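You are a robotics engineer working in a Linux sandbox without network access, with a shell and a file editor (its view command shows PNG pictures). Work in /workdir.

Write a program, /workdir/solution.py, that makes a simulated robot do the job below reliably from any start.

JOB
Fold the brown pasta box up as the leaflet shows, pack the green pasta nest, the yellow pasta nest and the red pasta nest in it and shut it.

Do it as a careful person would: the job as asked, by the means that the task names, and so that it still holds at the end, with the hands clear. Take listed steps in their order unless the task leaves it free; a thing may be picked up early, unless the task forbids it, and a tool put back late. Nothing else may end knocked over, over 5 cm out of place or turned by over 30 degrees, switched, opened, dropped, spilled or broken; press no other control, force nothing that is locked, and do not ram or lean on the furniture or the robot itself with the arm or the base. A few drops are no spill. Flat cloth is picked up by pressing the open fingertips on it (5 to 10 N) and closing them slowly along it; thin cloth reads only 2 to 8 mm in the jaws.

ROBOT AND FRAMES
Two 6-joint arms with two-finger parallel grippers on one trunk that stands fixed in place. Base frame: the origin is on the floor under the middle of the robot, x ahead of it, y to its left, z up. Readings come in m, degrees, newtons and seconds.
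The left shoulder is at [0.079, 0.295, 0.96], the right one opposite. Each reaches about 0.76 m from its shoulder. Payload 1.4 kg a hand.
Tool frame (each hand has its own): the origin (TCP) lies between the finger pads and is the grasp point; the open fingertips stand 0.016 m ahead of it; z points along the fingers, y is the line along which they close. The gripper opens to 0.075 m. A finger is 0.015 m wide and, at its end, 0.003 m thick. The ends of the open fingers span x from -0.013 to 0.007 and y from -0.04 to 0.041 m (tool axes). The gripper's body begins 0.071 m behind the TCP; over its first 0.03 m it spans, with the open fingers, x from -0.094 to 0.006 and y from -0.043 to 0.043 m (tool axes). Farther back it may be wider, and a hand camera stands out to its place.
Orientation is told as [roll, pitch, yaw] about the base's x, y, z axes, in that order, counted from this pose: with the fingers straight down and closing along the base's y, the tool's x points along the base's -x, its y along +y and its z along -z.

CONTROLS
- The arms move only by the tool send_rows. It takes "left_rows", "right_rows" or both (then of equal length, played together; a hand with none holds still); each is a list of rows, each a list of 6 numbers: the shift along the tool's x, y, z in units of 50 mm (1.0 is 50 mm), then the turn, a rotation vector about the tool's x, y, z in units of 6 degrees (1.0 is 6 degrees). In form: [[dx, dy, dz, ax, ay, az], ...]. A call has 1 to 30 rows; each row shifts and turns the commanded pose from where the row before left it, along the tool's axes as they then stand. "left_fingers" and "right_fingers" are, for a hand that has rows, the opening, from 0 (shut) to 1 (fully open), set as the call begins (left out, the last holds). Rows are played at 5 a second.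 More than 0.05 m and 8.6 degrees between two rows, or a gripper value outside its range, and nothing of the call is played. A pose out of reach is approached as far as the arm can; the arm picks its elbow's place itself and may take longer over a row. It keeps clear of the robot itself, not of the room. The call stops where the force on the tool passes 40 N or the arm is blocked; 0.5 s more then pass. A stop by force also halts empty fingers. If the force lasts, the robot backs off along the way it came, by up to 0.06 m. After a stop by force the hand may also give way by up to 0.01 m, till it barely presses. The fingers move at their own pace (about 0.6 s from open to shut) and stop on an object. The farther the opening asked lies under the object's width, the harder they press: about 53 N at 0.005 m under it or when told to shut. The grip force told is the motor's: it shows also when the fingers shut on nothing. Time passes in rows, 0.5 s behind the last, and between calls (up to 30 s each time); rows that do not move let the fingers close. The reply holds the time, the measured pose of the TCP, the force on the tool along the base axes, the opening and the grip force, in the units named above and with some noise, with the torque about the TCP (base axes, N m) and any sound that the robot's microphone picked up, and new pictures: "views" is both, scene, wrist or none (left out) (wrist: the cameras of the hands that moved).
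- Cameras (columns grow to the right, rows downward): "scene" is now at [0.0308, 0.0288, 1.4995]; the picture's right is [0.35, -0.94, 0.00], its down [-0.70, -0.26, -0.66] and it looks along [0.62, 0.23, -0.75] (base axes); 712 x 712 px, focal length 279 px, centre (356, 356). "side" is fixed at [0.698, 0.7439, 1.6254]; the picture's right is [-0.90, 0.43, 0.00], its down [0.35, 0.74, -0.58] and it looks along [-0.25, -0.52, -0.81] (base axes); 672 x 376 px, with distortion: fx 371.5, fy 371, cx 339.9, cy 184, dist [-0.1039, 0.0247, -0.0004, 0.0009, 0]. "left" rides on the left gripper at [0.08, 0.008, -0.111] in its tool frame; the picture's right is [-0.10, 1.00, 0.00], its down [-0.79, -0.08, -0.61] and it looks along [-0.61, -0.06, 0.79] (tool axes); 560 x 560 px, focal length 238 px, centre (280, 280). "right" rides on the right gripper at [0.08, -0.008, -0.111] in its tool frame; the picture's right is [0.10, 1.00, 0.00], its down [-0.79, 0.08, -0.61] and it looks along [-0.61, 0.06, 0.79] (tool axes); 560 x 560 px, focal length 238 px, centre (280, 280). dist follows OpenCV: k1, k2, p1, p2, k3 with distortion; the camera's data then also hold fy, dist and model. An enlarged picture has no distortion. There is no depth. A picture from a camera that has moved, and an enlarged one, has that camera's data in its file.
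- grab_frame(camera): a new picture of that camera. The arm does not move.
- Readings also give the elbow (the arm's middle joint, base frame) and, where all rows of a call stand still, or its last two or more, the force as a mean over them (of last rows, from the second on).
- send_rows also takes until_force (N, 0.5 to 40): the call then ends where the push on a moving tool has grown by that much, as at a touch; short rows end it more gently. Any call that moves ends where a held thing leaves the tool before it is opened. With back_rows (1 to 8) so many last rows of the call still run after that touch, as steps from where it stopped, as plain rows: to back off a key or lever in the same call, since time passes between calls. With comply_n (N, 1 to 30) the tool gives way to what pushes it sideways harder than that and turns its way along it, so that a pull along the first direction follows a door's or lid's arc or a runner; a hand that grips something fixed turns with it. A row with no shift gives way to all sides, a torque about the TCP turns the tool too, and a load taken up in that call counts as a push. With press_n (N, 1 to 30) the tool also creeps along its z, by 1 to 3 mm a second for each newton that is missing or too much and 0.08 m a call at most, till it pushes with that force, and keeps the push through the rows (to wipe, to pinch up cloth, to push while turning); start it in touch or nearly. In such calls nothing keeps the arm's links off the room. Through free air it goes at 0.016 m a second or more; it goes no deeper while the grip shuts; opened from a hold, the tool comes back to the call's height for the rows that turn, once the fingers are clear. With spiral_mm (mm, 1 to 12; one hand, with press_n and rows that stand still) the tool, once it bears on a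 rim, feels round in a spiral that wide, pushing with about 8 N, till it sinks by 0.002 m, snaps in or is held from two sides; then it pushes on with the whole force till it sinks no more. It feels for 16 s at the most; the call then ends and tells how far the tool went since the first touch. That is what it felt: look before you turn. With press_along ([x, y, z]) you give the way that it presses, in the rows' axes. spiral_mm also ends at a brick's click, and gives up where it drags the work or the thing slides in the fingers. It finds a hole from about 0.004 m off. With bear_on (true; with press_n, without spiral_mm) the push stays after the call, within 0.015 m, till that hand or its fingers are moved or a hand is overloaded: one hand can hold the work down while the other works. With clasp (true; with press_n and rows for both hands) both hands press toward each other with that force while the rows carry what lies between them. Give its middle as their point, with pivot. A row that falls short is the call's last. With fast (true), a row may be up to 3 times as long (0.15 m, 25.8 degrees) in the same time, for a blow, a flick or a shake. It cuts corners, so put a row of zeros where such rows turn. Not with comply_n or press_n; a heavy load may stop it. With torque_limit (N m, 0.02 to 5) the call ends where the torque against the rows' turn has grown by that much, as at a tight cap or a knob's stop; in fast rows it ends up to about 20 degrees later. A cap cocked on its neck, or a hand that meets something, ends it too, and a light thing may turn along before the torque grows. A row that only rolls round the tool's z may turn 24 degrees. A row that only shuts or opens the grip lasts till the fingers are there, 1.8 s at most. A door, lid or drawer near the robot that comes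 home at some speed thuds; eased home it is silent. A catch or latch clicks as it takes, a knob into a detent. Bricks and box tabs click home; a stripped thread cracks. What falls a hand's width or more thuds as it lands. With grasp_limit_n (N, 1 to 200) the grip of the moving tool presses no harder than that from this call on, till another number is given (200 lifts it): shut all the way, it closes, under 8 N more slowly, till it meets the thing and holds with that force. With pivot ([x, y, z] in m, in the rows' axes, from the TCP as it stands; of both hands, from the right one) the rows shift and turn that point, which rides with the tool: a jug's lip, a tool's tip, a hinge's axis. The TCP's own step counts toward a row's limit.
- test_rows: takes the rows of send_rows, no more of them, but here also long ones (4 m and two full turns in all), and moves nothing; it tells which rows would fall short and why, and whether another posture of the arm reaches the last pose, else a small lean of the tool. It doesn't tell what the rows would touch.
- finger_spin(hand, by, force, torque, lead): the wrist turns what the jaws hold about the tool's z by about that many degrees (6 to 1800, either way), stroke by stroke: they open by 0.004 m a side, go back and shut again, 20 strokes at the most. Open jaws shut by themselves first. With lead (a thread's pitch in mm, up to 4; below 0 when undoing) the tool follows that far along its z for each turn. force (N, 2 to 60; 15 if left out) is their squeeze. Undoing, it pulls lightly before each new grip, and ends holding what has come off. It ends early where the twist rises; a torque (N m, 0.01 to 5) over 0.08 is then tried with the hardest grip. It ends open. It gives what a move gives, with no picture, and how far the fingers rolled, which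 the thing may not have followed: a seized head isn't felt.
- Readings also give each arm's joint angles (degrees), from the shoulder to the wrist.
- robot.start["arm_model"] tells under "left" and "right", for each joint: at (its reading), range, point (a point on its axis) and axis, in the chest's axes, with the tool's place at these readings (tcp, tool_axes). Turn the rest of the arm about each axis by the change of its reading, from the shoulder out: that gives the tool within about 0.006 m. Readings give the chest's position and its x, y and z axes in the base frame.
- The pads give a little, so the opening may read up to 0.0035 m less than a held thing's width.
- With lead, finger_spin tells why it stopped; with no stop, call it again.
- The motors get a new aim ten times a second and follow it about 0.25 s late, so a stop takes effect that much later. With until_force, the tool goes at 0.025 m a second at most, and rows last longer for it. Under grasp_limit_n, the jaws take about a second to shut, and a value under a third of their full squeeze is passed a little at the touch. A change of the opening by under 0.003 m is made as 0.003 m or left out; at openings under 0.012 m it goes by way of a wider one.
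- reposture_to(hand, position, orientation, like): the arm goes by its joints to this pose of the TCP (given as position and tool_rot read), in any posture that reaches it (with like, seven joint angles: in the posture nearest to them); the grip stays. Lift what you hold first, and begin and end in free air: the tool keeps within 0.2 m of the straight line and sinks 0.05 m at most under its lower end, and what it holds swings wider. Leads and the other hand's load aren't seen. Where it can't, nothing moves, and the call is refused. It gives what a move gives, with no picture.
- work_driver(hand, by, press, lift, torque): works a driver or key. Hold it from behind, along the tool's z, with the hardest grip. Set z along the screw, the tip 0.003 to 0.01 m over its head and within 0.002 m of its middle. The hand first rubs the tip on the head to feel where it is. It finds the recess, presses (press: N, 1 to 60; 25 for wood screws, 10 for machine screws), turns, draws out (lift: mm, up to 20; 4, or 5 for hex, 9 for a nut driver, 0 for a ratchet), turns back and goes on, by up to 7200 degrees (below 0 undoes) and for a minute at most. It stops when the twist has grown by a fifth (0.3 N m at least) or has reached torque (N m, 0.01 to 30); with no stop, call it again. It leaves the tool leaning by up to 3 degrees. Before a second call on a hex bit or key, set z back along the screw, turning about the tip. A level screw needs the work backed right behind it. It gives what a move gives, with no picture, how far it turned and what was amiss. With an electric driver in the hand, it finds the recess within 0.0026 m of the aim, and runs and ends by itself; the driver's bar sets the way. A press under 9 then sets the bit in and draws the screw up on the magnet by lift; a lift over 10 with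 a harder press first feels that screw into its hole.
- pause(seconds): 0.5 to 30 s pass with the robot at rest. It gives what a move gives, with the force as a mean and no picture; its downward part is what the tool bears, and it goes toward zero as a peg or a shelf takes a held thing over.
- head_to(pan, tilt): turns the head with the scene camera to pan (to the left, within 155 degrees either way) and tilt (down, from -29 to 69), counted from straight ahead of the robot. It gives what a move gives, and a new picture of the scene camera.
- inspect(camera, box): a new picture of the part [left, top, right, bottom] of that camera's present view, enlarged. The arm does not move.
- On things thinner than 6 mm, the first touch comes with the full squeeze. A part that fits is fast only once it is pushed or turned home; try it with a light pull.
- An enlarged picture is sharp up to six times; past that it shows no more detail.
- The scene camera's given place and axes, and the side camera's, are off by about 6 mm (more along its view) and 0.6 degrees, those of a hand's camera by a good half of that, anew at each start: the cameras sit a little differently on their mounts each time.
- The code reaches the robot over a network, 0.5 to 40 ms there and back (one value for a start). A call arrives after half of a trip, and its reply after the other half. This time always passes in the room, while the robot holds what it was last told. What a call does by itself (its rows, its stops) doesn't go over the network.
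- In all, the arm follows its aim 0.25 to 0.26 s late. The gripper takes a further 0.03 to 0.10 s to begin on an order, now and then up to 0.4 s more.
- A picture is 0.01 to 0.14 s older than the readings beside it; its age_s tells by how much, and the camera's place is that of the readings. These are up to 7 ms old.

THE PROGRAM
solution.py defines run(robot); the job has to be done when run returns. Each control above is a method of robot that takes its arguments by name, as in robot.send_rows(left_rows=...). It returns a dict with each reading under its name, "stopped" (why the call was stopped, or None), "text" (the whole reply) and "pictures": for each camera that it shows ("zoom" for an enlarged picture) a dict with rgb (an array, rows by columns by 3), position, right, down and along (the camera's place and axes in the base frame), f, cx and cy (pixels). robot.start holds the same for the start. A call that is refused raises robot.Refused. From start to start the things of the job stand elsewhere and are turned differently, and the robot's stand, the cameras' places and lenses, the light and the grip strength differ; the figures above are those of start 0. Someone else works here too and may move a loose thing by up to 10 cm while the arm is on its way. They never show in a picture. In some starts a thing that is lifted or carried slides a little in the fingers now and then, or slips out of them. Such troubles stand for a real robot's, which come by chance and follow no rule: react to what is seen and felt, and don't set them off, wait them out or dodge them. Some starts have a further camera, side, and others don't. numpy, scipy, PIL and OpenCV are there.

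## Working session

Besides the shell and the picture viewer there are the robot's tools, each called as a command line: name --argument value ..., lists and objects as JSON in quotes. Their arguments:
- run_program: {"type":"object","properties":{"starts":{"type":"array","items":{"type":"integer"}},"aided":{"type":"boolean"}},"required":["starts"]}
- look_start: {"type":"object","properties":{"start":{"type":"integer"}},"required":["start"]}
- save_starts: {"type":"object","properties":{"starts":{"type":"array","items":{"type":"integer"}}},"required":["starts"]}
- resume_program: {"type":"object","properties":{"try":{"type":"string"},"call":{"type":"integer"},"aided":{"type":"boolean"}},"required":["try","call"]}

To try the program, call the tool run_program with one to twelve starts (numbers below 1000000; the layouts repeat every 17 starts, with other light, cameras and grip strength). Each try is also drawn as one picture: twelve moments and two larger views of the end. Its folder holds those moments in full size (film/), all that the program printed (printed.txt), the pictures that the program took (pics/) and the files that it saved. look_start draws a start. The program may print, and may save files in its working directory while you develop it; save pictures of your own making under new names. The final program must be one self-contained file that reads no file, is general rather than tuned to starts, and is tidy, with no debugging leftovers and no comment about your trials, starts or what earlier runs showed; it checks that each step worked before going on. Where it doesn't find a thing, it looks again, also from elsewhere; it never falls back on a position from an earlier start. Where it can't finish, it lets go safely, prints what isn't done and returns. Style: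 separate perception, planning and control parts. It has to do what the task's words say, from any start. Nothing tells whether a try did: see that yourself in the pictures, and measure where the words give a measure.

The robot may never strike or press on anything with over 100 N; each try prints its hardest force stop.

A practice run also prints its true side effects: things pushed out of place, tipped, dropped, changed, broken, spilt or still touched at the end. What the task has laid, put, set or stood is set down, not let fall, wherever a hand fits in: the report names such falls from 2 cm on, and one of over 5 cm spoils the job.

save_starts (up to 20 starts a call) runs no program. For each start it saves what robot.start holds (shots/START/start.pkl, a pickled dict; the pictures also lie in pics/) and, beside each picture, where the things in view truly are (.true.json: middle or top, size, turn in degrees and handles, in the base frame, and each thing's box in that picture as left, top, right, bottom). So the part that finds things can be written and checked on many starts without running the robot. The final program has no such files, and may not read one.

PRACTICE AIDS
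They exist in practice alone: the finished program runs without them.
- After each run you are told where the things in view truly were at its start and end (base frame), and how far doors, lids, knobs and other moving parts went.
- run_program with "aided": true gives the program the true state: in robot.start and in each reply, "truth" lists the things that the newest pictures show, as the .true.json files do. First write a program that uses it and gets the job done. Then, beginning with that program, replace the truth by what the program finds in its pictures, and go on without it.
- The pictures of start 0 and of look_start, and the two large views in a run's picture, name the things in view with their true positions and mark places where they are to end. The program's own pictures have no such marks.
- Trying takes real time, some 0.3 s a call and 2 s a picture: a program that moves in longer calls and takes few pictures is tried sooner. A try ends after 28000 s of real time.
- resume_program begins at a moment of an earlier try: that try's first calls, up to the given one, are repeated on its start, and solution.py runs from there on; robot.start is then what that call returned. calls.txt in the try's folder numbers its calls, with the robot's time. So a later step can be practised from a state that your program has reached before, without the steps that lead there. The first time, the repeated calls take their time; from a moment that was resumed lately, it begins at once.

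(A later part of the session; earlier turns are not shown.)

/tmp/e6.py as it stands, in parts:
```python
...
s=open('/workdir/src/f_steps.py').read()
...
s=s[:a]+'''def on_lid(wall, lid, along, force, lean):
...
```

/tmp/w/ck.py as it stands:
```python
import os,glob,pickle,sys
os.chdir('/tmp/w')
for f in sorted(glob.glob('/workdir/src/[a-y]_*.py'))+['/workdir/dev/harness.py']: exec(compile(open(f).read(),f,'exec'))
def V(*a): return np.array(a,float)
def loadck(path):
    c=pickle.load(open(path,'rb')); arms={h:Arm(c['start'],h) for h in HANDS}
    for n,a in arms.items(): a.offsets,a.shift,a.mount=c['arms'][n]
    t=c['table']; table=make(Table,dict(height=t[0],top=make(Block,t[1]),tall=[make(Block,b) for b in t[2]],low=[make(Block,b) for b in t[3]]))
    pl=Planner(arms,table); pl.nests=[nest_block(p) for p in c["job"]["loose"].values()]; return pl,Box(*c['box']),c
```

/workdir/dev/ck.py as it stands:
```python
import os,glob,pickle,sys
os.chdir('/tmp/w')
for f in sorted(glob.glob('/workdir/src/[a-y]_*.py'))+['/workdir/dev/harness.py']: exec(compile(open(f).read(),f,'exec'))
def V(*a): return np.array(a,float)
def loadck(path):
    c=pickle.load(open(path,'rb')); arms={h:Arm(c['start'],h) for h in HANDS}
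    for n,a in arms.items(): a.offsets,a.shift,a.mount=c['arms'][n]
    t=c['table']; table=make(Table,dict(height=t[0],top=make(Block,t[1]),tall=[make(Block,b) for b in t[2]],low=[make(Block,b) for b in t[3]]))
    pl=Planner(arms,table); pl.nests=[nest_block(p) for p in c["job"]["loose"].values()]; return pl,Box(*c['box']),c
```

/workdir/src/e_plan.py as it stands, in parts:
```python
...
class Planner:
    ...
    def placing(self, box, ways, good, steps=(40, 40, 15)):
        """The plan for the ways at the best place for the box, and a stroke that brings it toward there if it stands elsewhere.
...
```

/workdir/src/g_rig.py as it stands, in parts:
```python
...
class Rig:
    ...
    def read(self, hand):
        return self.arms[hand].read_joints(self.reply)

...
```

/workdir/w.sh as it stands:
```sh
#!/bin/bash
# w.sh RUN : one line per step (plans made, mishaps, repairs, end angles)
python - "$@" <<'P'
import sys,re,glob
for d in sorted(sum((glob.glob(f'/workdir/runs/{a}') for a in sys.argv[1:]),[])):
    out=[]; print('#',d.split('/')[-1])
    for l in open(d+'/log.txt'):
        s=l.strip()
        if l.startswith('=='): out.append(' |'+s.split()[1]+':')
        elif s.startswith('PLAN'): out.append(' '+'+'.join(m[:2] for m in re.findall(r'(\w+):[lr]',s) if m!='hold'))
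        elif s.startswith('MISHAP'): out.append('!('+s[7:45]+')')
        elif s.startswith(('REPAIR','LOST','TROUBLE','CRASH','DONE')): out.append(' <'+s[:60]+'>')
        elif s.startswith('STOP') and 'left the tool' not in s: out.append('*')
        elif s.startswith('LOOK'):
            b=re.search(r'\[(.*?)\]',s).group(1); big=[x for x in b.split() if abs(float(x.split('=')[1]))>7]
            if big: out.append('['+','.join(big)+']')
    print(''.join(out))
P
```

run_program --starts '[15,37,16,11,4,0,12,14]' --aided true

```text
start 15: the program ran to its end; ended at 1264 s after 578 calls; force stops 0; side effects: none; picture: runs/071_start15/film.png
truly, at the start (base frame, m): brown pasta box middle [0.476, 0.171, 0.751], turned 0.0 degrees; green pasta nest middle [0.41, -0.125, 0.771], turned -90.0 degrees; brown pasta box inside top [0.476, 0.173, 0.753], turned 0.0 degrees; yellow pasta nest middle [0.5, -0.125, 0.771], turned -40.0 degrees; red pasta nest middle [0.59, -0.125, 0.771], turned 10.0 degrees; brown pasta box left side middle [0.36, 0.171, 0.751], turned to 0.0 degrees (shut 90.0, open 0.0); brown pasta box left front ear middle [0.36, 0.069, 0.751], turned to -0.0 degrees (shut 90.0, open 0.0); brown pasta box left back ear middle [0.361, 0.271, 0.751], turned to 0.0 degrees (shut 90.0, open 0.0); brown pasta box front wall middle [0.476, 0.07, 0.751], turned to -0.0 degrees (shut 90.0, open 0.0); brown pasta box wall top middle [0.476, 0.043, 0.751], turned to -0.0 degrees (shut 90.0, open 0.0); brown pasta box inner wall middle [0.476, 0.016, 0.751], turned to 0.0 degrees (shut 90.0, open 0.0); brown pasta box back wall middle [0.476, 0.272, 0.751], turned to -0.0 degrees (shut 90.0, open 0.0); brown pasta box left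 lid wing middle [0.371, 0.371, 0.751], turned to 0.0 degrees (shut 90.0, open 0.0); brown pasta box right side middle [0.592, 0.171, 0.751], turned to 0.0 degrees (shut 90.0, open 0.0); brown pasta box right front ear middle [0.592, 0.069, 0.751], turned to -0.0 degrees (shut 90.0, open 0.0); brown pasta box lid middle [0.476, 0.367, 0.751], turned to 0.0 degrees (shut 90.0, open 0.0)
truly, at the end (base frame, m): brown pasta box middle [0.521, 0.11, 0.751], turned 33.0 degrees; green pasta nest middle [0.567, 0.122, 0.765], turned -117.0 degrees; brown pasta box inside top [0.52, 0.111, 0.753], turned 33.0 degrees; yellow pasta nest middle [0.492, 0.067, 0.765], turned -68.0 degrees; red pasta nest middle [0.502, 0.138, 0.765], turned -18.0 degrees; brown pasta box back wall middle [0.478, 0.175, 0.776], turned to 87.6 degrees (shut 90.0, open 0.0); brown pasta box left back ear middle [0.426, 0.136, 0.776], turned to 89.5 degrees (shut 90.0, open 0.0); brown pasta box right back ear middle [0.534, 0.207, 0.776], turned to 89.6 degrees (shut 90.0, open 0.0); brown pasta box lid middle [0.517, 0.116, 0.796], turned to 95.1 degrees (shut 90.0, open 0.0); pasta board middle [0.5, -0.125, 0.754], turned -90.0 degrees; brown pasta box left lid wing middle [0.446, 0.067, 0.778], turned to 94.7 degrees (shut 90.0, open 0.0); brown pasta box right lid wing middle [0.591, 0.162, 0.778], turned to 88.6 degrees (shut 90.0, open 0.0); brown pasta box left side middle [0.444, 0.06, 0.776], turned to 89.6 degrees (shut 90.0, open 0.0)
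truly, parts that move: brown pasta box left side turns from 90 (shut) to 0 (open) degrees: 0 at the start, 0 to 134.4 on the way, 89.6 at the end; brown pasta box left front ear turns from 90 (shut) to 0 (open) degrees: -0 at the start, -0.4 to 132.7 on the way, 89.6 at the end; brown pasta box left back ear turns from 90 (shut) to 0 (open) degrees: 0 at the start, -0.4 to 168.9 on the way, 89.5 at the end; brown pasta box front wall turns from 90 (shut) to 0 (open) degrees: -0 at the start, -0 to 93.2 on the way, 89.5 at the end; brown pasta box wall top turns from 90 (shut) to 0 (open) degrees: -0 at the start, -0 to 98.5 on the way, 80.9 at the end; brown pasta box inner wall turns from 90 (shut) to 0 (open) degrees: 0 at the start, -0.4 to 109.9 on the way, 98.2 at the end; brown pasta box back wall turns from 90 (shut) to 0 (open) degrees: -0 at the start, -0.1 to 90.6 on the way, 87.6 at the end; brown pasta box left lid wing turns from 90 (shut) to 0 (open) degrees: 0 at the start, 0 to 165.5 on the way, 94.7 at the end

start 37: the program ran to its end; ended at 1229 s after 576 calls; force stops 0; side effects: none; picture: runs/071_start37/film.png
truly, at the start (base frame, m): brown pasta box middle [0.476, 0.171, 0.751], turned 0.0 degrees; green pasta nest middle [0.352, -0.139, 0.771], turned -95.0 degrees; brown pasta box inside top [0.476, 0.173, 0.753], turned 0.0 degrees; yellow pasta nest middle [0.442, -0.148, 0.771], turned -45.0 degrees; red pasta nest middle [0.531, -0.156, 0.771], turned 5.0 degrees; brown pasta box left side middle [0.36, 0.171, 0.751], turned to 0.0 degrees (shut 90.0, open 0.0); pasta board middle [0.442, -0.148, 0.754], turned -95.0 degrees; brown pasta box left back ear middle [0.361, 0.271, 0.751], turned to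 0.0 degrees (shut 90.0, open 0.0); brown pasta box left front ear middle [0.36, 0.069, 0.751], turned to -0.0 degrees (shut 90.0, open 0.0); brown pasta box back wall middle [0.476, 0.272, 0.751], turned to -0.0 degrees (shut 90.0, open 0.0); brown pasta box front wall middle [0.476, 0.07, 0.751], turned to -0.0 degrees (shut 90.0, open 0.0); brown pasta box wall top middle [0.476, 0.043, 0.751], turned to -0.0 degrees (shut 90.0, open 0.0); brown pasta box left lid wing middle [0.371, 0.371, 0.751], turned to 0.0 degrees (shut 90.0, open 0.0); brown pasta box inner wall middle [0.476, 0.016, 0.751], turned to 0.0 degrees (shut 90.0, open 0.0); brown pasta box lid middle [0.476, 0.367, 0.751], turned to 0.0 degrees (shut 90.0, open 0.0); brown pasta box right side middle [0.592, 0.171, 0.751], turned to 0.0 degrees (shut 90.0, open 0.0)
truly, at the end (base frame, m): brown pasta box middle [0.549, 0.05, 0.751], turned 26.0 degrees; green pasta nest middle [0.596, 0.054, 0.765], turned -101.0 degrees; brown pasta box inside top [0.549, 0.051, 0.753], turned 26.0 degrees; yellow pasta nest middle [0.532, 0.078, 0.765], turned -49.0 degrees; red pasta nest middle [0.516, 0.005, 0.765], turned 0.0 degrees; pasta board middle [0.442, -0.148, 0.754], turned -95.0 degrees; brown pasta box left back ear middle [0.459, 0.087, 0.776], turned to 90.0 degrees (shut 90.0, open 0.0); brown pasta box back wall middle [0.515, 0.12, 0.776], turned to 87.6 degrees (shut 90.0, open 0.0)
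truly, parts that move: brown pasta box left side turns from 90 (shut) to 0 (open) degrees: 0 at the start, 0 to 134.3 on the way, 89.3 at the end; brown pasta box left back ear turns from 90 (shut) to 0 (open) degrees: 0 at the start, -0.3 to 164.8 on the way, 90 at the end; brown pasta box left front ear turns from 90 (shut) to 0 (open) degrees: -0 at the start, -0.3 to 135.7 on the way, 89.6 at the end; brown pasta box back wall turns from 90 (shut) to 0 (open) degrees: -0 at the start, -0 to 90.6 on the way, 87.6 at the end; brown pasta box front wall turns from 90 (shut) to 0 (open) degrees: -0 at the start, -0 to 93.9 on the way, 89.5 at the end; brown pasta box wall top turns from 90 (shut) to 0 (open) degrees: -0 at the start, -0 to 98.5 on the way, 82.8 at the end; brown pasta box left lid wing turns from 90 (shut) to 0 (open) degrees: 0 at the start, 0 to 157.6 on the way, 90.4 at the end; brown pasta box inner wall turns from 90 (shut) to 0 (open) degrees: 0 at the start, -0.5 to 109.5 on the way, 97.6 at the end

start 16: the program ran to its end; ended at 1204 s after 539 calls; force stops 0; side effects: none; picture: runs/071_start16/film.png
truly, at the start (base frame, m): brown pasta box middle [0.428, 0.175, 0.751], turned 45.0 degrees; green pasta nest middle [0.596, -0.133, 0.771], turned -42.0 degrees; brown pasta box inside top [0.426, 0.176, 0.753], turned 45.0 degrees; yellow pasta nest middle [0.657, -0.066, 0.771], turned 8.0 degrees; red pasta nest middle [0.717, 0.001, 0.771], turned 58.0 degrees; brown pasta box left back ear middle [0.275, 0.164, 0.751], turned to 0.0 degrees (shut 90.0, open 0.0); brown pasta box left side middle [0.346, 0.093, 0.751], turned to 0.0 degrees (shut 90.0, open 0.0); brown pasta box back wall middle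 [0.356, 0.246, 0.751], turned to -0.0 degrees (shut 90.0, open 0.0); brown pasta box left lid wing middle [0.212, 0.241, 0.751], turned to 0.0 degrees (shut 90.0, open 0.0); brown pasta box left front ear middle [0.418, 0.021, 0.751], turned to -0.0 degrees (shut 90.0, open 0.0); brown pasta box lid middle [0.289, 0.314, 0.751], turned to 0.0 degrees (shut 90.0, open 0.0); brown pasta box front wall middle [0.499, 0.104, 0.751], turned to -0.0 degrees (shut 90.0, open 0.0); brown pasta box wall top middle [0.518, 0.084, 0.751], turned to -0.0 degrees (shut 90.0, open 0.0); brown pasta box right back ear middle [0.438, 0.327, 0.751], turned to 0.0 degrees (shut 90.0, open 0.0); brown pasta box right side middle [0.509, 0.257, 0.751], turned to 0.0 degrees (shut 90.0, open 0.0); brown pasta box inner wall middle [0.537, 0.065, 0.751], turned to 0.0 degrees (shut 90.0, open 0.0)
truly, at the end (base frame, m): brown pasta box middle [0.449, 0.101, 0.751], turned 43.0 degrees; green pasta nest middle [0.496, 0.118, 0.765], turned -41.0 degrees; brown pasta box inside top [0.448, 0.102, 0.753], turned 43.0 degrees; yellow pasta nest middle [0.425, 0.126, 0.765], turned 2.0 degrees; red pasta nest middle [0.717, 0.001, 0.771], turned 58.0 degrees; brown pasta box lid flap middle [0.315, 0.245, 0.915], turned to 52.0 degrees (shut 90.0, open 0.0); brown pasta box right lid wing middle [0.414, 0.266, 0.854], turned to 91.5 degrees (shut 90.0, open 0.0); brown pasta box lid middle [0.342, 0.216, 0.84], turned to 8.1 degrees (shut 90.0, open 0.0); brown pasta box left lid wing middle [0.288, 0.148, 0.854], turned to 93.4 degrees (shut 90.0, open 0.0); box leaflet middle [0.523, 0.543, 0.883], turned -41.0 degrees; brown pasta box right back ear middle [0.447, 0.198, 0.776], turned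 to 91.5 degrees (shut 90.0, open 0.0); brown pasta box back wall middle [0.385, 0.17, 0.768], turned to 43.1 degrees (shut 90.0, open 0.0); brown pasta box left back ear middle [0.353, 0.109, 0.776], turned to 92.9 degrees (shut 90.0, open 0.0); brown pasta box right side middle [0.516, 0.164, 0.776], turned to 88.7 degrees (shut 90.0, open 0.0); brown pasta box left side middle [0.382, 0.038, 0.776], turned to 89.2 degrees (shut 90.0, open 0.0)
truly, parts that move: brown pasta box left back ear turns from 90 (shut) to 0 (open) degrees: 0 at the start, -2.6 to 160.9 on the way, 92.9 at the end; brown pasta box left side turns from 90 (shut) to 0 (open) degrees: 0 at the start, 0 to 135.7 on the way, 89.2 at the end; brown pasta box back wall turns from 90 (shut) to 0 (open) degrees: -0 at the start, -0.1 to 90.6 on the way, 43.1 at the end; brown pasta box left lid wing turns from 90 (shut) to 0 (open) degrees: 0 at the start, 0 to 161.6 on the way, 93.4 at the end; brown pasta box left front ear turns from 90 (shut) to 0 (open) degrees: -0 at the start, -2.6 to 135.8 on the way, 89.6 at the end; brown pasta box lid turns from 90 (shut) to 0 (open) degrees: 0 at the start, 0 to 22.6 on the way, 8.1 at the end; brown pasta box front wall turns from 90 (shut) to 0 (open) degrees: -0 at the start, -0 to 94 on the way, 89.5 at the end; brown pasta box wall top turns from 90 (shut) to 0 (open) degrees: -0 at the start, -0 to 98.2 on the way, 80.4 at the end

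start 11: the program ran to its end; ended at 1185 s after 554 calls; force stops 0; side effects: none; picture: runs/071_start11/film.png
truly, at the start (base frame, m): brown pasta box middle [0.476, 0.171, 0.751], turned 0.0 degrees; green pasta nest middle [0.417, -0.15, 0.771], turned -93.0 degrees; brown pasta box inside top [0.476, 0.173, 0.753], turned 0.0 degrees; yellow pasta nest middle [0.507, -0.155, 0.771], turned -43.0 degrees; red pasta nest middle [0.597, -0.161, 0.771], turned 7.0 degrees; brown pasta box left side middle [0.36, 0.171, 0.751], turned to 0.0 degrees (shut 90.0, open 0.0); brown pasta box left back ear middle [0.361, 0.271, 0.751], turned to 0.0 degrees (shut 90.0, open 0.0); brown pasta box left front ear middle [0.36, 0.069, 0.751], turned to -0.0 degrees (shut 90.0, open 0.0); brown pasta box back wall middle [0.476, 0.272, 0.751], turned to -0.0 degrees (shut 90.0, open 0.0); brown pasta box left lid wing middle [0.371, 0.371, 0.751], turned to 0.0 degrees (shut 90.0, open 0.0); brown pasta box front wall middle [0.476, 0.07, 0.751], turned to -0.0 degrees (shut 90.0, open 0.0); brown pasta box wall top middle [0.476, 0.043, 0.751], turned to -0.0 degrees (shut 90.0, open 0.0); brown pasta box lid middle [0.476, 0.367, 0.751], turned to 0.0 degrees (shut 90.0, open 0.0); brown pasta box inner wall middle [0.476, 0.016, 0.751], turned to 0.0 degrees (shut 90.0, open 0.0); brown pasta box right side middle [0.592, 0.171, 0.751], turned to 0.0 degrees (shut 90.0, open 0.0); brown pasta box right back ear middle [0.592, 0.271, 0.751], turned to 0.0 degrees (shut 90.0, open 0.0)
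truly, at the end (base frame, m): brown pasta box middle [0.565, 0.057, 0.751], turned 28.0 degrees; green pasta nest middle [0.612, 0.065, 0.765], turned -88.0 degrees; brown pasta box inside top [0.564, 0.058, 0.753], turned 28.0 degrees; yellow pasta nest middle [0.546, 0.088, 0.765], turned -59.0 degrees; red pasta nest middle [0.534, 0.018, 0.765], turned -9.0 degrees; pasta board middle [0.507, -0.155, 0.754], turned -93.0 degrees; brown pasta box left back ear middle [0.474, 0.091, 0.776], turned to 89.9 degrees (shut 90.0, open 0.0); brown pasta box back wall middle [0.529, 0.125, 0.776], turned to 87.6 degrees (shut 90.0, open 0.0)
truly, parts that move: brown pasta box left side turns from 90 (shut) to 0 (open) degrees: 0 at the start, 0 to 135.3 on the way, 89.3 at the end; brown pasta box left back ear turns from 90 (shut) to 0 (open) degrees: 0 at the start, -2 to 160.3 on the way, 89.9 at the end; brown pasta box left front ear turns from 90 (shut) to 0 (open) degrees: -0 at the start, -2 to 135.3 on the way, 89.6 at the end; brown pasta box back wall turns from 90 (shut) to 0 (open) degrees: -0 at the start, -0.2 to 90.6 on the way, 87.6 at the end; brown pasta box left lid wing turns from 90 (shut) to 0 (open) degrees: 0 at the start, 0 to 163.2 on the way, 93.7 at the end; brown pasta box front wall turns from 90 (shut) to 0 (open) degrees: -0 at the start, -0 to 93.7 on the way, 89.5 at the end; brown pasta box wall top turns from 90 (shut) to 0 (open) degrees: -0 at the start, -0 to 98.5 on the way, 81.2 at the end; brown pasta box lid turns from 90 (shut) to 0 (open) degrees: 0 at the start, 0 to 95 on the way, 95 at the end

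start 4: the program did not end by itself; ended at 477 s after 213 calls; force stops 0; side effects: none; picture: runs/071_start4/film.png
truly, at the start (base frame, m): brown pasta box middle [0.476, 0.171, 0.751], turned 0.0 degrees; green pasta nest middle [0.359, -0.146, 0.771], turned -85.0 degrees; brown pasta box inside top [0.476, 0.173, 0.753], turned 0.0 degrees; yellow pasta nest middle [0.448, -0.137, 0.771], turned -35.0 degrees; red pasta nest middle [0.538, -0.129, 0.771], turned 15.0 degrees; brown pasta box left front ear middle [0.36, 0.069, 0.751], turned to -0.0 degrees (shut 90.0, open 0.0); brown pasta box left side middle [0.36, 0.171, 0.751], turned to 0.0 degrees (shut 90.0, open 0.0); brown pasta box left back ear middle [0.361, 0.272, 0.751], turned to 0.0 degrees (shut 90.0, open 0.0); brown pasta box front wall middle [0.476, 0.071, 0.751], turned to -0.0 degrees (shut 90.0, open 0.0); brown pasta box wall top middle [0.476, 0.043, 0.751], turned to -0.0 degrees (shut 90.0, open 0.0); brown pasta box inner wall middle [0.476, 0.016, 0.751], turned to 0.0 degrees (shut 90.0, open 0.0); brown pasta box back wall middle [0.476, 0.272, 0.751], turned to -0.0 degrees (shut 90.0, open 0.0); brown pasta box left lid wing middle [0.371, 0.371, 0.751], turned to 0.0 degrees (shut 90.0, open 0.0); pasta board middle [0.448, -0.137, 0.754], turned -85.0 degrees; brown pasta box right front ear middle [0.592, 0.069, 0.751], turned to -0.0 degrees (shut 90.0, open 0.0); brown pasta box lid middle [0.476, 0.368, 0.751], turned to 0.0 degrees (shut 90.0, open 0.0)
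truly, at the end (base frame, m): brown pasta box middle [0.434, 0.173, 0.752], turned -14.0 degrees; green pasta nest middle [0.359, -0.146, 0.771], turned -85.0 degrees; brown pasta box inside top [0.435, 0.174, 0.753], turned -14.0 degrees; yellow pasta nest middle [0.448, -0.137, 0.771], turned -35.0 degrees; red pasta nest middle [0.538, -0.129, 0.771], turned 15.0 degrees; brown pasta box left back ear middle [0.381, 0.259, 0.782], turned to 95.4 degrees (shut 90.0, open 0.0); brown pasta box left lid wing middle [0.38, 0.391, 0.752], turned to 0.1 degrees (shut 90.0, open 0.0); brown pasta box left side middle [0.339, 0.196, 0.775], turned to 73.2 degrees (shut 90.0, open 0.0); brown pasta box lid middle [0.481, 0.363, 0.751], turned to 0.0 degrees (shut 90.0, open 0.0); brown pasta box back wall middle [0.458, 0.27, 0.752], turned to -0.0 degrees (shut 90.0, open 0.0); brown pasta box lid flap middle [0.503, 0.452, 0.751], turned to -0.0 degrees (shut 90.0, open 0.0); brown pasta box right back ear middle [0.523, 0.226, 0.783], turned to 90.9 degrees (shut 90.0, open 0.0); brown pasta box left front ear middle [0.346, 0.112, 0.783], turned to 77.4 degrees (shut 90.0, open 0.0); brown pasta box right lid wing middle [0.584, 0.341, 0.752], turned to 0.0 degrees (shut 90.0, open 0.0); pasta board middle [0.448, -0.137, 0.754], turned -85.0 degrees; brown pasta box right side middle [0.531, 0.149, 0.774], turned to 71.1 degrees (shut 90.0, open 0.0)
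truly, parts that move: brown pasta box left front ear turns from 90 (shut) to 0 (open) degrees: -0 at the start, -3.8 to 135.3 on the way, 77.4 at the end; brown pasta box left side turns from 90 (shut) to 0 (open) degrees: 0 at the start, 0 to 136.3 on the way, 73.2 at the end; brown pasta box left back ear turns from 90 (shut) to 0 (open) degrees: 0 at the start, -3.8 to 164.9 on the way, 95.4 at the end; brown pasta box front wall turns from 90 (shut) to 0 (open) degrees: -0 at the start, -0 to -0 on the way, -0 at the end; brown pasta box wall top turns from 90 (shut) to 0 (open) degrees: -0 at the start, -0 to 0.2 on the way, 0.2 at the end; brown pasta box inner wall turns from 90 (shut) to 0 (open) degrees: 0 at the start, 0 to 0 on the way, 0 at the end; brown pasta box back wall turns from 90 (shut) to 0 (open) degrees: -0 at the start, -0.1 to -0 on the way, -0 at the end; brown pasta box left lid wing turns from 90 (shut) to 0 (open) degrees: 0 at the start, 0 to 0.1 on the way, 0.1 at the end

start 0: the program ran to its end; ended at 1364 s after 586 calls; force stops 0; side effects: none; picture: runs/071_start0/film.png
truly, at the start (base frame, m): brown pasta box middle [0.428, 0.175, 0.751], turned 45.0 degrees; green pasta nest middle [0.567, -0.109, 0.771], turned -49.0 degrees; brown pasta box inside top [0.426, 0.176, 0.753], turned 45.0 degrees; yellow pasta nest middle [0.636, -0.05, 0.771], turned 1.0 degrees; red pasta nest middle [0.704, 0.008, 0.771], turned 51.0 degrees; brown pasta box back wall middle [0.356, 0.246, 0.751], turned to -0.0 degrees (shut 90.0, open 0.0); brown pasta box left back ear middle [0.275, 0.164, 0.751], turned to 0.0 degrees (shut 90.0, open 0.0); brown pasta box left side middle [0.346, 0.093, 0.751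], turned to 0.0 degrees (shut 90.0, open 0.0); brown pasta box lid middle [0.289, 0.314, 0.751], turned to 0.0 degrees (shut 90.0, open 0.0); brown pasta box left lid wing middle [0.212, 0.241, 0.751], turned to 0.0 degrees (shut 90.0, open 0.0); brown pasta box right back ear middle [0.438, 0.327, 0.751], turned to 0.0 degrees (shut 90.0, open 0.0); brown pasta box left front ear middle [0.418, 0.021, 0.751], turned to -0.0 degrees (shut 90.0, open 0.0); brown pasta box right side middle [0.509, 0.257, 0.751], turned to 0.0 degrees (shut 90.0, open 0.0); brown pasta box right lid wing middle [0.361, 0.39, 0.751], turned to 0.0 degrees (shut 90.0, open 0.0); brown pasta box front wall middle [0.499, 0.104, 0.751], turned to -0.0 degrees (shut 90.0, open 0.0); brown pasta box lid flap middle [0.224, 0.378, 0.751], turned to 0.0 degrees (shut 90.0, open 0.0)
truly, at the end (base frame, m): brown pasta box middle [0.446, 0.092, 0.751], turned 44.0 degrees; green pasta nest middle [0.491, 0.107, 0.765], turned -54.0 degrees; brown pasta box inside top [0.445, 0.094, 0.753], turned 44.0 degrees; yellow pasta nest middle [0.421, 0.116, 0.765], turned 1.0 degrees; red pasta nest middle [0.722, 0.015, 0.771], turned 56.0 degrees; brown pasta box lid flap middle [0.312, 0.232, 0.917], turned to 51.7 degrees (shut 90.0, open 0.0); brown pasta box right lid wing middle [0.41, 0.255, 0.855], turned to 90.8 degrees (shut 90.0, open 0.0); brown pasta box lid middle [0.339, 0.204, 0.841], turned to 9.4 degrees (shut 90.0, open 0.0); brown pasta box left lid wing middle [0.285, 0.135, 0.855], turned to 91.8 degrees (shut 90.0, open 0.0); brown pasta box right back ear middle [0.443, 0.189, 0.776], turned to 92.7 degrees (shut 90.0, open 0.0); box leaflet middle [0.534, 0.576, 0.883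], turned -62.0 degrees; brown pasta box back wall middle [0.381, 0.16, 0.768], turned to 43.1 degrees (shut 90.0, open 0.0); brown pasta box left back ear middle [0.35, 0.099, 0.776], turned to 93.4 degrees (shut 90.0, open 0.0); brown pasta box right side middle [0.513, 0.156, 0.776], turned to 88.8 degrees (shut 90.0, open 0.0)
truly, parts that move: brown pasta box back wall turns from 90 (shut) to 0 (open) degrees: -0 at the start, -0.1 to 90.6 on the way, 43.1 at the end; brown pasta box left back ear turns from 90 (shut) to 0 (open) degrees: 0 at the start, -2.1 to 161.8 on the way, 93.4 at the end; brown pasta box left side turns from 90 (shut) to 0 (open) degrees: 0 at the start, 0 to 135.4 on the way, 89.2 at the end; brown pasta box lid turns from 90 (shut) to 0 (open) degrees: 0 at the start, 0 to 27.4 on the way, 9.4 at the end; brown pasta box left lid wing turns from 90 (shut) to 0 (open) degrees: 0 at the start, 0 to 158.8 on the way, 91.8 at the end; brown pasta box right back ear turns from 90 (shut) to 0 (open) degrees: 0 at the start, -4.4 to 157.2 on the way, 92.7 at the end; brown pasta box left front ear turns from 90 (shut) to 0 (open) degrees: -0 at the start, -2.2 to 135.6 on the way, 89.6 at the end; brown pasta box right side turns from 90 (shut) to 0 (open) degrees: 0 at the start, 0 to 136.6 on the way, 88.8 at the end

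start 12: the program ran to its end; ended at 1178 s after 564 calls; force stops 0; side effects: none; picture: runs/071_start12/film.png
truly, at the start (base frame, m): brown pasta box middle [0.357, 0.104, 0.751], turned 45.0 degrees; green pasta nest middle [0.514, -0.208, 0.771], turned -42.0 degrees; brown pasta box inside top [0.356, 0.106, 0.753], turned 45.0 degrees; yellow pasta nest middle [0.574, -0.141, 0.771], turned 8.0 degrees; red pasta nest middle [0.634, -0.074, 0.771], turned 58.0 degrees; brown pasta box back wall middle [0.286, 0.176, 0.751], turned to -0.0 degrees (shut 90.0, open 0.0); brown pasta box left side middle [0.275, 0.022, 0.751], turned to 0.0 degrees (shut 90.0, open 0.0); brown pasta box left back ear middle [0.204, 0.093, 0.751], turned to 0.0 degrees (shut 90.0, open 0.0); brown pasta box front wall middle [0.428, 0.033, 0.751], turned to -0.0 degrees (shut 90.0, open 0.0); brown pasta box right side middle [0.439, 0.186, 0.751], turned to 0.0 degrees (shut 90.0, open 0.0); brown pasta box wall top middle [0.447, 0.014, 0.751], turned to -0.0 degrees (shut 90.0, open 0.0); brown pasta box right back ear middle [0.368, 0.257, 0.751], turned to 0.0 degrees (shut 90.0, open 0.0); brown pasta box left front ear middle [0.348, -0.05, 0.751], turned to -0.0 degrees (shut 90.0, open 0.0); brown pasta box lid middle [0.218, 0.243, 0.751], turned to 0.0 degrees (shut 90.0, open 0.0); brown pasta box inner wall middle [0.467, -0.005, 0.751], turned to 0.0 degrees (shut 90.0, open 0.0); brown pasta box right front ear middle [0.511, 0.114, 0.751], turned to -0.0 degrees (shut 90.0, open 0.0)
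truly, at the end (base frame, m): brown pasta box middle [0.49, 0.058, 0.751], turned 36.0 degrees; green pasta nest middle [0.537, 0.069, 0.765], turned -55.0 degrees; brown pasta box inside top [0.489, 0.059, 0.753], turned 36.0 degrees; yellow pasta nest middle [0.461, 0.013, 0.765], turned -6.0 degrees; red pasta nest middle [0.467, 0.086, 0.765], turned 44.0 degrees; box leaflet middle [0.441, 0.472, 0.883], turned -47.0 degrees; brown pasta box right back ear middle [0.5, 0.155, 0.776], turned to 90.5 degrees (shut 90.0, open 0.0); brown pasta box back wall middle [0.445, 0.12, 0.776], turned to 87.6 degrees (shut 90.0, open 0.0); brown pasta box left back ear middle [0.395, 0.079, 0.776], turned to 90.3 degrees (shut 90.0, open 0.0); brown pasta box lid middle [0.486, 0.063, 0.796], turned to 95.0 degrees (shut 90.0, open 0.0); brown pasta box right lid wing middle [0.558, 0.112, 0.778], turned to 90.3 degrees (shut 90.0, open 0.0); brown pasta box right side middle [0.564, 0.111, 0.776], turned to 89.7 degrees (shut 90.0, open 0.0)
truly, parts that move: brown pasta box back wall turns from 90 (shut) to 0 (open) degrees: -0 at the start, -0.3 to 90.7 on the way, 87.6 at the end; brown pasta box left side turns from 90 (shut) to 0 (open) degrees: 0 at the start, 0 to 135.6 on the way, 89.5 at the end; brown pasta box left back ear turns from 90 (shut) to 0 (open) degrees: 0 at the start, -2.4 to 163.6 on the way, 90.3 at the end; brown pasta box front wall turns from 90 (shut) to 0 (open) degrees: -0 at the start, -0 to 94.8 on the way, 89.5 at the end; brown pasta box right side turns from 90 (shut) to 0 (open) degrees: 0 at the start, 0 to 136.6 on the way, 89.7 at the end; brown pasta box wall top turns from 90 (shut) to 0 (open) degrees: -0 at the start, -0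 to 99.8 on the way, 80.9 at the end; brown pasta box right back ear turns from 90 (shut) to 0 (open) degrees: 0 at the start, -4.2 to 163.3 on the way, 90.5 at the end; brown pasta box left front ear turns from 90 (shut) to 0 (open) degrees: -0 at the start, -2.5 to 138 on the way, 89.6 at the end

start 14: the program ran to its end; ended at 1157 s after 487 calls; force stops 0; side effects: none; picture: runs/071_start14/film.png
truly, at the start (base frame, m): brown pasta box middle [0.286, 0.175, 0.751], turned 45.0 degrees; green pasta nest middle [0.429, -0.101, 0.771], turned -59.0 degrees; brown pasta box inside top [0.285, 0.176, 0.753], turned 45.0 degrees; yellow pasta nest middle [0.506, -0.055, 0.771], turned -9.0 degrees; red pasta nest middle [0.583, -0.008, 0.771], turned 41.0 degrees; brown pasta box front wall middle [0.357, 0.104, 0.751], turned to -0.0 degrees (shut 90.0, open 0.0); brown pasta box wall top middle [0.377, 0.084, 0.751], turned to -0.0 degrees (shut 90.0, open 0.0); brown pasta box left side middle [0.204, 0.093, 0.751], turned to 0.0 degrees (shut 90.0, open 0.0); brown pasta box back wall middle [0.215, 0.246, 0.751], turned to -0.0 degrees (shut 90.0, open 0.0); brown pasta box right side middle [0.368, 0.257, 0.751], turned to 0.0 degrees (shut 90.0, open 0.0); brown pasta box inner wall middle [0.396, 0.065, 0.751], turned to 0.0 degrees (shut 90.0, open 0.0); brown pasta box left front ear middle [0.277, 0.021, 0.751], turned to -0.0 degrees (shut 90.0, open 0.0); brown pasta box right front ear middle [0.44, 0.184, 0.751], turned to -0.0 degrees (shut 90.0, open 0.0); brown pasta box left back ear middle [0.134, 0.164, 0.751], turned to 0.0 degrees (shut 90.0, open 0.0); brown pasta box right back ear middle [0.297, 0.327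, 0.751], turned to 0.0 degrees (shut 90.0, open 0.0); brown pasta box lid middle [0.147, 0.314, 0.751], turned to 0.0 degrees (shut 90.0, open 0.0)
truly, at the end (base frame, m): brown pasta box middle [0.374, 0.312, 0.751], turned 61.0 degrees; green pasta nest middle [0.429, -0.101, 0.771], turned -59.0 degrees; brown pasta box inside top [0.372, 0.313, 0.753], turned 61.0 degrees; yellow pasta nest middle [0.506, -0.055, 0.771], turned -9.0 degrees; red pasta nest middle [0.583, -0.008, 0.771], turned 41.0 degrees; brown pasta box right back ear middle [0.342, 0.404, 0.776], turned to 91.0 degrees (shut 90.0, open 0.0); brown pasta box wall top middle [0.438, 0.276, 0.8], turned to 81.1 degrees (shut 90.0, open 0.0); brown pasta box left back ear middle [0.278, 0.291, 0.776], turned to 90.5 degrees (shut 90.0, open 0.0); brown pasta box right side middle [0.418, 0.392, 0.776], turned to 88.7 degrees (shut 90.0, open 0.0); box leaflet middle [0.381, 0.572, 0.883], turned -40.0 degrees; brown pasta box back wall middle [0.286, 0.361, 0.751], turned to 0.0 degrees (shut 90.0, open 0.0); brown pasta box left side middle [0.329, 0.232, 0.776], turned to 88.8 degrees (shut 90.0, open 0.0); brown pasta box inner wall middle [0.434, 0.278, 0.777], turned to 98.0 degrees (shut 90.0, open 0.0); brown pasta box right front ear middle [0.468, 0.331, 0.776], turned to 89.6 degrees (shut 90.0, open 0.0); brown pasta box front wall middle [0.441, 0.274, 0.776], turned to 89.5 degrees (shut 90.0, open 0.0); brown pasta box left front ear middle [0.407, 0.221, 0.776], turned to 89.6 degrees (shut 90.0, open 0.0)
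truly, parts that move: brown pasta box front wall turns from 90 (shut) to 0 (open) degrees: -0 at the start, -0 to 94 on the way, 89.5 at the end; brown pasta box wall top turns from 90 (shut) to 0 (open) degrees: -0 at the start, -0 to 99.1 on the way, 81.1 at the end; brown pasta box left side turns from 90 (shut) to 0 (open) degrees: 0 at the start, 0 to 136.2 on the way, 88.8 at the end; brown pasta box back wall turns from 90 (shut) to 0 (open) degrees: -0 at the start, -0.1 to 1.7 on the way, 0 at the end; brown pasta box right side turns from 90 (shut) to 0 (open) degrees: 0 at the start, 0 to 136.6 on the way, 88.7 at the end; brown pasta box inner wall turns from 90 (shut) to 0 (open) degrees: 0 at the start, -0.8 to 108.8 on the way, 98 at the end; brown pasta box left front ear turns from 90 (shut) to 0 (open) degrees: -0 at the start, -3.6 to 132.9 on the way, 89.6 at the end; brown pasta box right front ear turns from 90 (shut) to 0 (open) degrees: -0 at the start, -4.4 to 133.3 on the way, 89.6 at the end
```

```bash
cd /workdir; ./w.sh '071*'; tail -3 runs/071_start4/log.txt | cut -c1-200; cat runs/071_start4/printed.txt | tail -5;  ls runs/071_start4
```

```text
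# 071_start0
 |0: |1: nu+pu+se |2: nu+pu+se |3: pu+se |4: lu pu+se |5: lu pu+se |6: pu+se se |7: lu nu+pu ho lu lu ro sq |8: lu nu pu la |9: lu nu+pu+se |10: nu+pu+se |11: nu pu |12: se |13: ca |14: ca |15: ca!(the fingers have missed the nest) lu ca!(the red nest is not where it was) ca!(the red nest is not where it was) ca!(the red nest is not where it was) ca!(the red nest is not where it was) ca!(the red nest is not where it was) ca!(the red nest is not where it was) <TROUBLE the nest is not in the box>
# 071_start11
 |0: |1: sl nu+pu+se |2: nu nu lu pu+se |3: pu+se |4: lu pu+se |5: pu+se |6: pu+se |7: nu+pu lu ho lu lu ro |8: nu pu la |9: lu nu+pu+se |10: nu+pu+se |11: pu |12: lu se |13: ca!(the green nest is not where it was) ca |14: ca |15: ca |16: lu sh <DONE t=1183 cpu=182>
# 071_start12
 |0: |1: nu+pu+se |2: nu+pu+se |3: pu+se |4: pu+se |5: lu!(the box is not where it was) lu pu+se |6: pu lu se se |7: lu nu+pu ho ro |8: lu nu lu pu la |9: lu nu+pu+se |10: nu+pu+se pu+se |11: pu |12: se |13: ca |14: ca |15: ca |16: lu sh <DONE t=1176 cpu=166>
# 071_start14
 |0: |1: sl nu+pu+se |2: nu+pu+se |3: pu+se |4: pu+se |5: lu pu+se |6: pu lu se se |7: nu pu ho lu lu ro |8: lu nu lu pu pu lu pu pu pu pu pu pu <TROUBLE it does not stay folded>
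# 071_start15
 |0: |1: sl nu+pu+se |2: nu nu lu pu+se |3: pu+se |4: lu pu+se |5: pu+se |6: pu+se |7: nu+pu lu ho lu lu ro ro |8: nu pu la |9: lu nu+pu+se |10: nu+pu+se |11: pu |12: lu se |13: ca |14: ca |15: ca |16: lu sh <DONE t=1262 cpu=190>
# 071_start16
 |0: |1: nu+pu+se |2: nu+pu+se |3: pu+se |4: lu pu+se |5: lu pu+se |6: pu+se |7: lu nu pu ho lu lu ro |8: lu nu pu la |9: lu nu+pu+se |10: nu+pu+se |11: pu |12: se |13: ca |14: ca |15: lu ca!(the red nest is not where it was) ca!(the red nest is not where it was) ca!(the red nest is not where it was) ca!(the red nest is not where it was) ca!(the red nest is not where it was) ca!(the red nest is not where it was) ca!(the red nest is not where it was) <TROUBLE the nest is not in the box>
# 071_start37
 |0: |1: sl nu+pu+se |2: nu nu lu pu+se |3: pu+se |4: lu pu+se |5: pu+se |6: pu+se |7: nu+pu lu ho lu lu ro |8: nu pu la |9: lu nu+pu+se |10: nu+pu+se |11: pu |12: lu se |13: ca |14: ca |15: ca |16: sh sh <DONE t=1228 cpu=177>
# 071_start4
 |0: |1: sl nu+pu+se |2: nu nu lu pu+se |3: pu+se |4: lu pu+se |5: pu+se |6: pu+se |7:
     . 209 r -47,-113,10 F0,-2,4 R3 || 
  LOOK #213 t=476 q=0.35 l4/0.38 r8/0.42 @422,178,-13 err 0.3,-0.4,0.2 [] cpu 2: L=73 R=71 lf=77 rf=77 lb=95 rb=91 stale rf F T I
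== 7 the front wall t=476
calls.txt
ck
film
film.png
log.txt
looks.pkl
pics
printed.txt
solution.py
```

```bash
cd /workdir; for r in 16 0; do awk '/== 15/{p=1} p' runs/071_start$r/log.txt | grep -v LOOK | cut -c1-230 | head -36; echo; done
```

```text
== 15 packing the red nest t=1038
  PLAN lug:l0.0 z(0,-0,-100)x(0,10,0) 451,109 44
     lug
    check 0.26/0.37
     . 468 l -95,0,-0 F0,1,-1 R2 g44 || 
     . 469 l -92,2,-5 F0,0,2 R7 g2 || @490,68,44
     . 470 l -92,2,-5 F0,0,2 R7 g2 || @452,106,44
     . 471 l -92,2,-4 F0,0,2 R3 g44 || 
     . 472 l -93,2,33 F0,-0,3 R5 g44 || 
  PLAN carry:l4.3 z(31,-77,-56)x(-2,5,-8)
     carry
  MISHAP the red nest is not where it was
  withdraw
     . 479 l 108,-216,100 F-0,1,0 R12 g75 || 
  NESTS #485 red 721,9,756 err -1,-1,0; yellow -2,36 err -1,0,-0; green 43,-20 err -1,-2,-0;
  PLAN carry:l4.5 z(21,-82,-53)x(-1,5,-8)
     carry
  MISHAP the red nest is not where it was
  withdraw
     . 488 l 120,-224,104 F-0,0,1 R13 g75 || 
  NESTS #494 red 721,9,756 err -1,-1,0; yellow -1,36 err -1,1,-0; green 43,-20 err -1,-2,-0;
  PLAN carry:l4.4 z(32,-79,-53)x(-2,5,-8)
     carry
  MISHAP the red nest is not where it was
  withdraw
     . 497 l 115,-225,106 F0,0,1 R11 g75 || 
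  NESTS #503 red 721,9,756 err -1,-1,0; yellow -2,37 err -2,1,-0; green 43,-20 err -1,-2,-0;
  PLAN carry:l4.6 z(32,-79,-53)x(-2,5,-8)
     carry
  MISHAP the red nest is not where it was
  withdraw
     . 506 l 106,-228,97 F-1,3,3 R12 g75 || 
  NESTS #512 red 721,9,756 err -1,-1,0; yellow -2,37 err -2,1,-0; green 45,-20 err -0,-1,-0;
  PLAN carry:l4.5 z(32,-79,-53)x(-2,5,-8)
     carry
  MISHAP the red nest is not where it was

== 15 packing the red nest t=1114
  PLAN carry:r4.5 z(75,-28,-60)x(-6,2,-8)
     carry
    nest off [-5.  -4.  16.8]
     . 513 r 111,-186,20 F0,-0,-1 R3 g75 || 
     . 514 r 113,-188,20 F-1,0,0 R6 || 
     . 515 r 112,-187,19 F-2,0,1 R4 g75 || 
  MISHAP the fingers have missed the nest
  withdraw
     . 516 r 85,-180,54 F-4,1,4 R7 g75 || 
  NESTS #521 red 724,15,758 err -1,-0,0; yellow -2,34 err -0,-0,-0; green 42,-19 err -1,1,-0;
  PLAN lug:l0.1 z(0,-16,-99)x(0,10,-2) 444,94 45
     lug
    check 0.31/0.37
     . 524 l -92,-10,-1 F0,-1,-1 R2 g44 || 
     . 525 l -92,-10,-3 F-0,-1,0 R3 g3 || @485,56,44
     . 526 l -91,-9,-4 F-0,1,2 R7 g3 || @449,90,44
     . 527 l -90,-6,-5 F-1,1,4 R3 g44 || @448,90,44
     . 528 l -90,-1,29 F-0,1,6 R3 g44 || 
  PLAN carry:l4.9 z(42,-74,-53)x(-3,5,-8)
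     carry
  MISHAP the red nest is not where it was
  withdraw
     . 535 l 126,-217,98 F-1,2,4 R10 g75 || 
  NESTS #541 red 724,15,758 err -1,-0,0; yellow -3,35 err -1,0,-0; green 42,-21 err -0,-0,-0;
  PLAN carry:l5.1 z(31,-79,-53)x(-2,5,-8)
     carry
  MISHAP the red nest is not where it was
  withdraw
     . 544 l 131,-223,104 F-2,4,4 R12 g75 || 
  NESTS #550 red 724,15,758 err -1,-0,0; yellow -3,35 err -1,0,-0; green 42,-19 err -1,1,-0;
  PLAN carry:l5.0 z(41,-72,-56)x(-3,5,-8)
     carry
  MISHAP the red nest is not where it was
  withdraw
     . 553 l 127,-218,99 F-1,2,4 R12 g75 || 
```

```bash
cd /workdir; awk '/== 8/{p=1} p' runs/071_start14/log.txt | sed 's/ q=.*@/ @/; s/ cpu.*F=/ F=/; s/stale.*//' | cut -c1-170 | head -70; dmesg 2>/dev/null | tail -5; cat /sys/fs/cgroup/memory.events 2>/dev/null; cat /sys/fs/cgroup/memory.max /sys/fs/cgroup/memory.peak; free -m
```

```text
== 8 the back wall t=674
  PLAN lug:l0.0 z(0,0,-100)x(-0,10,0) 475,176 60
     lug
    check 0.33/0.36
     . 313 l -92,-1,1 F0,0,-5 R2 g44 || 
     . 314 l -92,0,-1 F0,-0,-2 R1 g3 || @395,216,60
     . 315 l -90,1,-1 F-0,-0,-2 R7 g3 || @476,175,61 tilt1
     . 316 l -91,1,-1 F0,-0,-2 R1 g44 || @475,175,61
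     . 317 l -91,1,36 F-0,-0,3 R3 g44 || 
  LOOK #321 t=693 @476,176,61 err 1.0,-0.2,-0.2 [] F=89 T=81 I=99 
  PLAN hold:r0.9 z(56,31,-77)x(-8,4,-5) nudge:l0.7 z(-0,24,-97)x(-10,-0,-0)
    check 0.42/0.41
     . 324 r -2,165,5 F3,-2,-23 R27 || @476,176,60
     nudge
     . 326 l 34,314,1 F-1,2,-15 R8 || 
     . 327 l 33,312,3 F-2,-8,-11 R11 || P=3
     . 328 l 31,314,4 F-2,-15,-12 R13 | r -2,164,6 F2,8,-23 R31 || P=2
     . 329 l 33,296,33 F-1,-9,-6 R8 | r -2,164,5 F3,5,-22 R28 || P=53
     . 330 l 30,306,32 F0,1,-2 R4 | r -3,165,3 F4,-2,-23 R27 || P=23
     . 331 r 2,157,14 F4,1,-1 R9 || 
  LOOK #335 t=724 @477,177,61 err 1.0,-0.2,0.7 [] F=89 T=81 I=99 P=23 
  PLAN lug:l0.0 z(0,0,-100)x(0,10,0) 357,257 46
     lug
    check 0.38/0.39
     . 338 l -92,-2,-1 F0,0,-2 R2 g44 || 
     . 339 l -92,-2,-2 F0,-0,-1 R2 g2 || @476,177,60
     . 340 l -93,0,-2 F0,0,-3 R2 g2 || lb=90 @359,256,46
     . 341 l -93,2,-3 F-0,0,-0 R1 g44 || 
     . 342 l -92,3,35 F-0,-1,6 R3 g44 || 
  LOOK #346 t=746 @359,257,46 err -0.0,0.7,-0.2 [] F=89 T=81 I=98 P=24 
  PLAN hold:r1.0 z(62,16,-77)x(-7,-2,-6) push:l0.6 z(-0,-50,-87)x(-10,-0,0)
    check 0.33/0.35
     . 349 r -29,-26,4 F-0,-1,-15 R28 || @359,258,46
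     push
     . 351 l 2,316,5 F-2,-4,-17 R20 || @360,258,46
     . 353 l -2,307,13 F-0,-1,-2 R3 | r -29,-25,4 F-0,-1,-15 R28 || 
     . 356 l -4,-7,201 F1,2,3 R1 | r -29,-24,5 F-1,-1,-15 R28 || 
     . 357 l -2,261,131 F-0,0,-1 R3 | r -27,-24,5 F0,-1,-15 R28 || P=24
     . 358 r -33,-27,9 F-2,-1,4 R7 || 
  LOOK #362 t=789 @360,258,46 err 0.2,0.3,-0.2 [] F=89 T=81 I=98 P=24 
  PLAN hold:r1.4 z(35,34,-87)x(-9,1,-3) push:l1.1 z(-0,-50,-87)x(-10,-0,0)
    check 0.33/0.35
     . 365 r -59,-24,4 F4,-0,-20 R25 || 
     push
     . 367 l -0,307,12 F-1,-2,-4 R2 | r -60,-24,4 F3,-0,-20 R25 || 
     . 370 l -3,-7,199 F1,2,2 R3 | r -60,-25,4 F3,-0,-21 R24 || @360,259,46
     . 371 l 0,257,127 F1,5,5 R3 | r -60,-25,4 F3,-1,-21 R23 || 
     . 372 r -59,-32,10 F2,1,-1 R10 || 
  LOOK #376 t=832 @360,259,46 err -0.2,-0.2,-0.3 [] F=89 T=81 I=98 P=24 
  PLAN lug:l0.3 z(0,-31,-95)x(0,10,-3) 360,299 61
     lug
    check 0.32/0.35
     . 379 l -91,-16,0 F0,-1,-2 R2 g44 || 
     . 380 l -93,-15,-1 F-0,-0,2 R2 g3 || @363,261,46
     . 381 l -92,-15,-1 F-0,-0,0 R3 g3 || @361,298,60
     . 382 l -92,-16,-0 F-0,-1,-1 R2 g44 || 
     . 383 l -90,-5,37 F-1,1,3 R2 g44 || 
  LOOK #387 t=852 @361,298,60 err 0.1,0.1,0.1 [] F=90 T=81 I=98 P=24 
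  PLAN hold:r0.7 z(64,-0,-77)x(-8,0,-6) push:l0.6 z(-21,-49,-85)x(-9,-2,3)
    check 0.33/0.35
     . 390 r -27,-28,7 F-1,-1,-16 R26 || @362,300,60
     push
     . 392 l 28,312,10 F-3,-4,-16 R18 || 
     . 394 l 27,307,17 F-0,-0,-1 R2 | r -27,-28,6 F-1,-1,-15 R26 || P=23
     . 397 l 24,-8,207 F2,3,3 R4 | r -28,-29,5 F-1,-1,-15 R28 || @363,301,60
     . 398 l 25,260,134 F1,3,2 R2 | r -27,-28,7 F-1,-1,-16 R27 || P=24
     . 399 r -33,-29,7 F-4,-1,6 R3 || 
  LOOK #404 t=901 @363,301,60 err 0.0,0.5,0.1 [] F=90 T=81 I=98 P=23 
  PLAN hold:r1.2 z(64,-0,-77)x(-8,0,-6) push:l0.9 z(-21,-49,-85)x(-9,-2,3)
    check 0.33/0.35
               total        used        free      shared  buff/cache   available
Mem:            3984         337        3609          13         264        3647
Swap:              0           0           0cat: /sys/fs/cgroup/memory.max: No such file or directory
cat: /sys/fs/cgroup/memory.peak: No such file or directory
```

```bash
cd /workdir; cat > /tmp/a4.py <<'P'
exec(open('/workdir/dev/ck.py').read())
import resource
rss=lambda:resource.getrusage(resource.RUSAGE_SELF).ru_maxrss//1024
pl,box,c=loadck('/workdir/runs/071_start4/ck/213.pkl'); print(rss()); t=time.time()
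plan,move=pl.placing(box,top_ways,1.6); print(rss(),round(time.time()-t),[(s.manner,round(s.cost,1)) for s in plan],move)
pl,box,c=loadck('/workdir/runs/071_start16/ck/485.pkl'); foot=c['job']['loose']['red']; pl.nests=[]
pl.plan(box,functools.partial(packing_ways,foot=foot)); print(rss())
pl.plan(box,functools.partial(fetching_ways,foot=foot,depots=pl.depots,short=11)); print(rss())
pl.plan(box,functools.partial(ear_ways,name='left back ear',top=160)); print(rss())
P
python /tmp/a4.py
```

```text
96
374 17 [('hold', np.float64(1.7)), ('nudge', np.float64(0.9)), ('push', np.float64(0.3))] None
374
374
374
```

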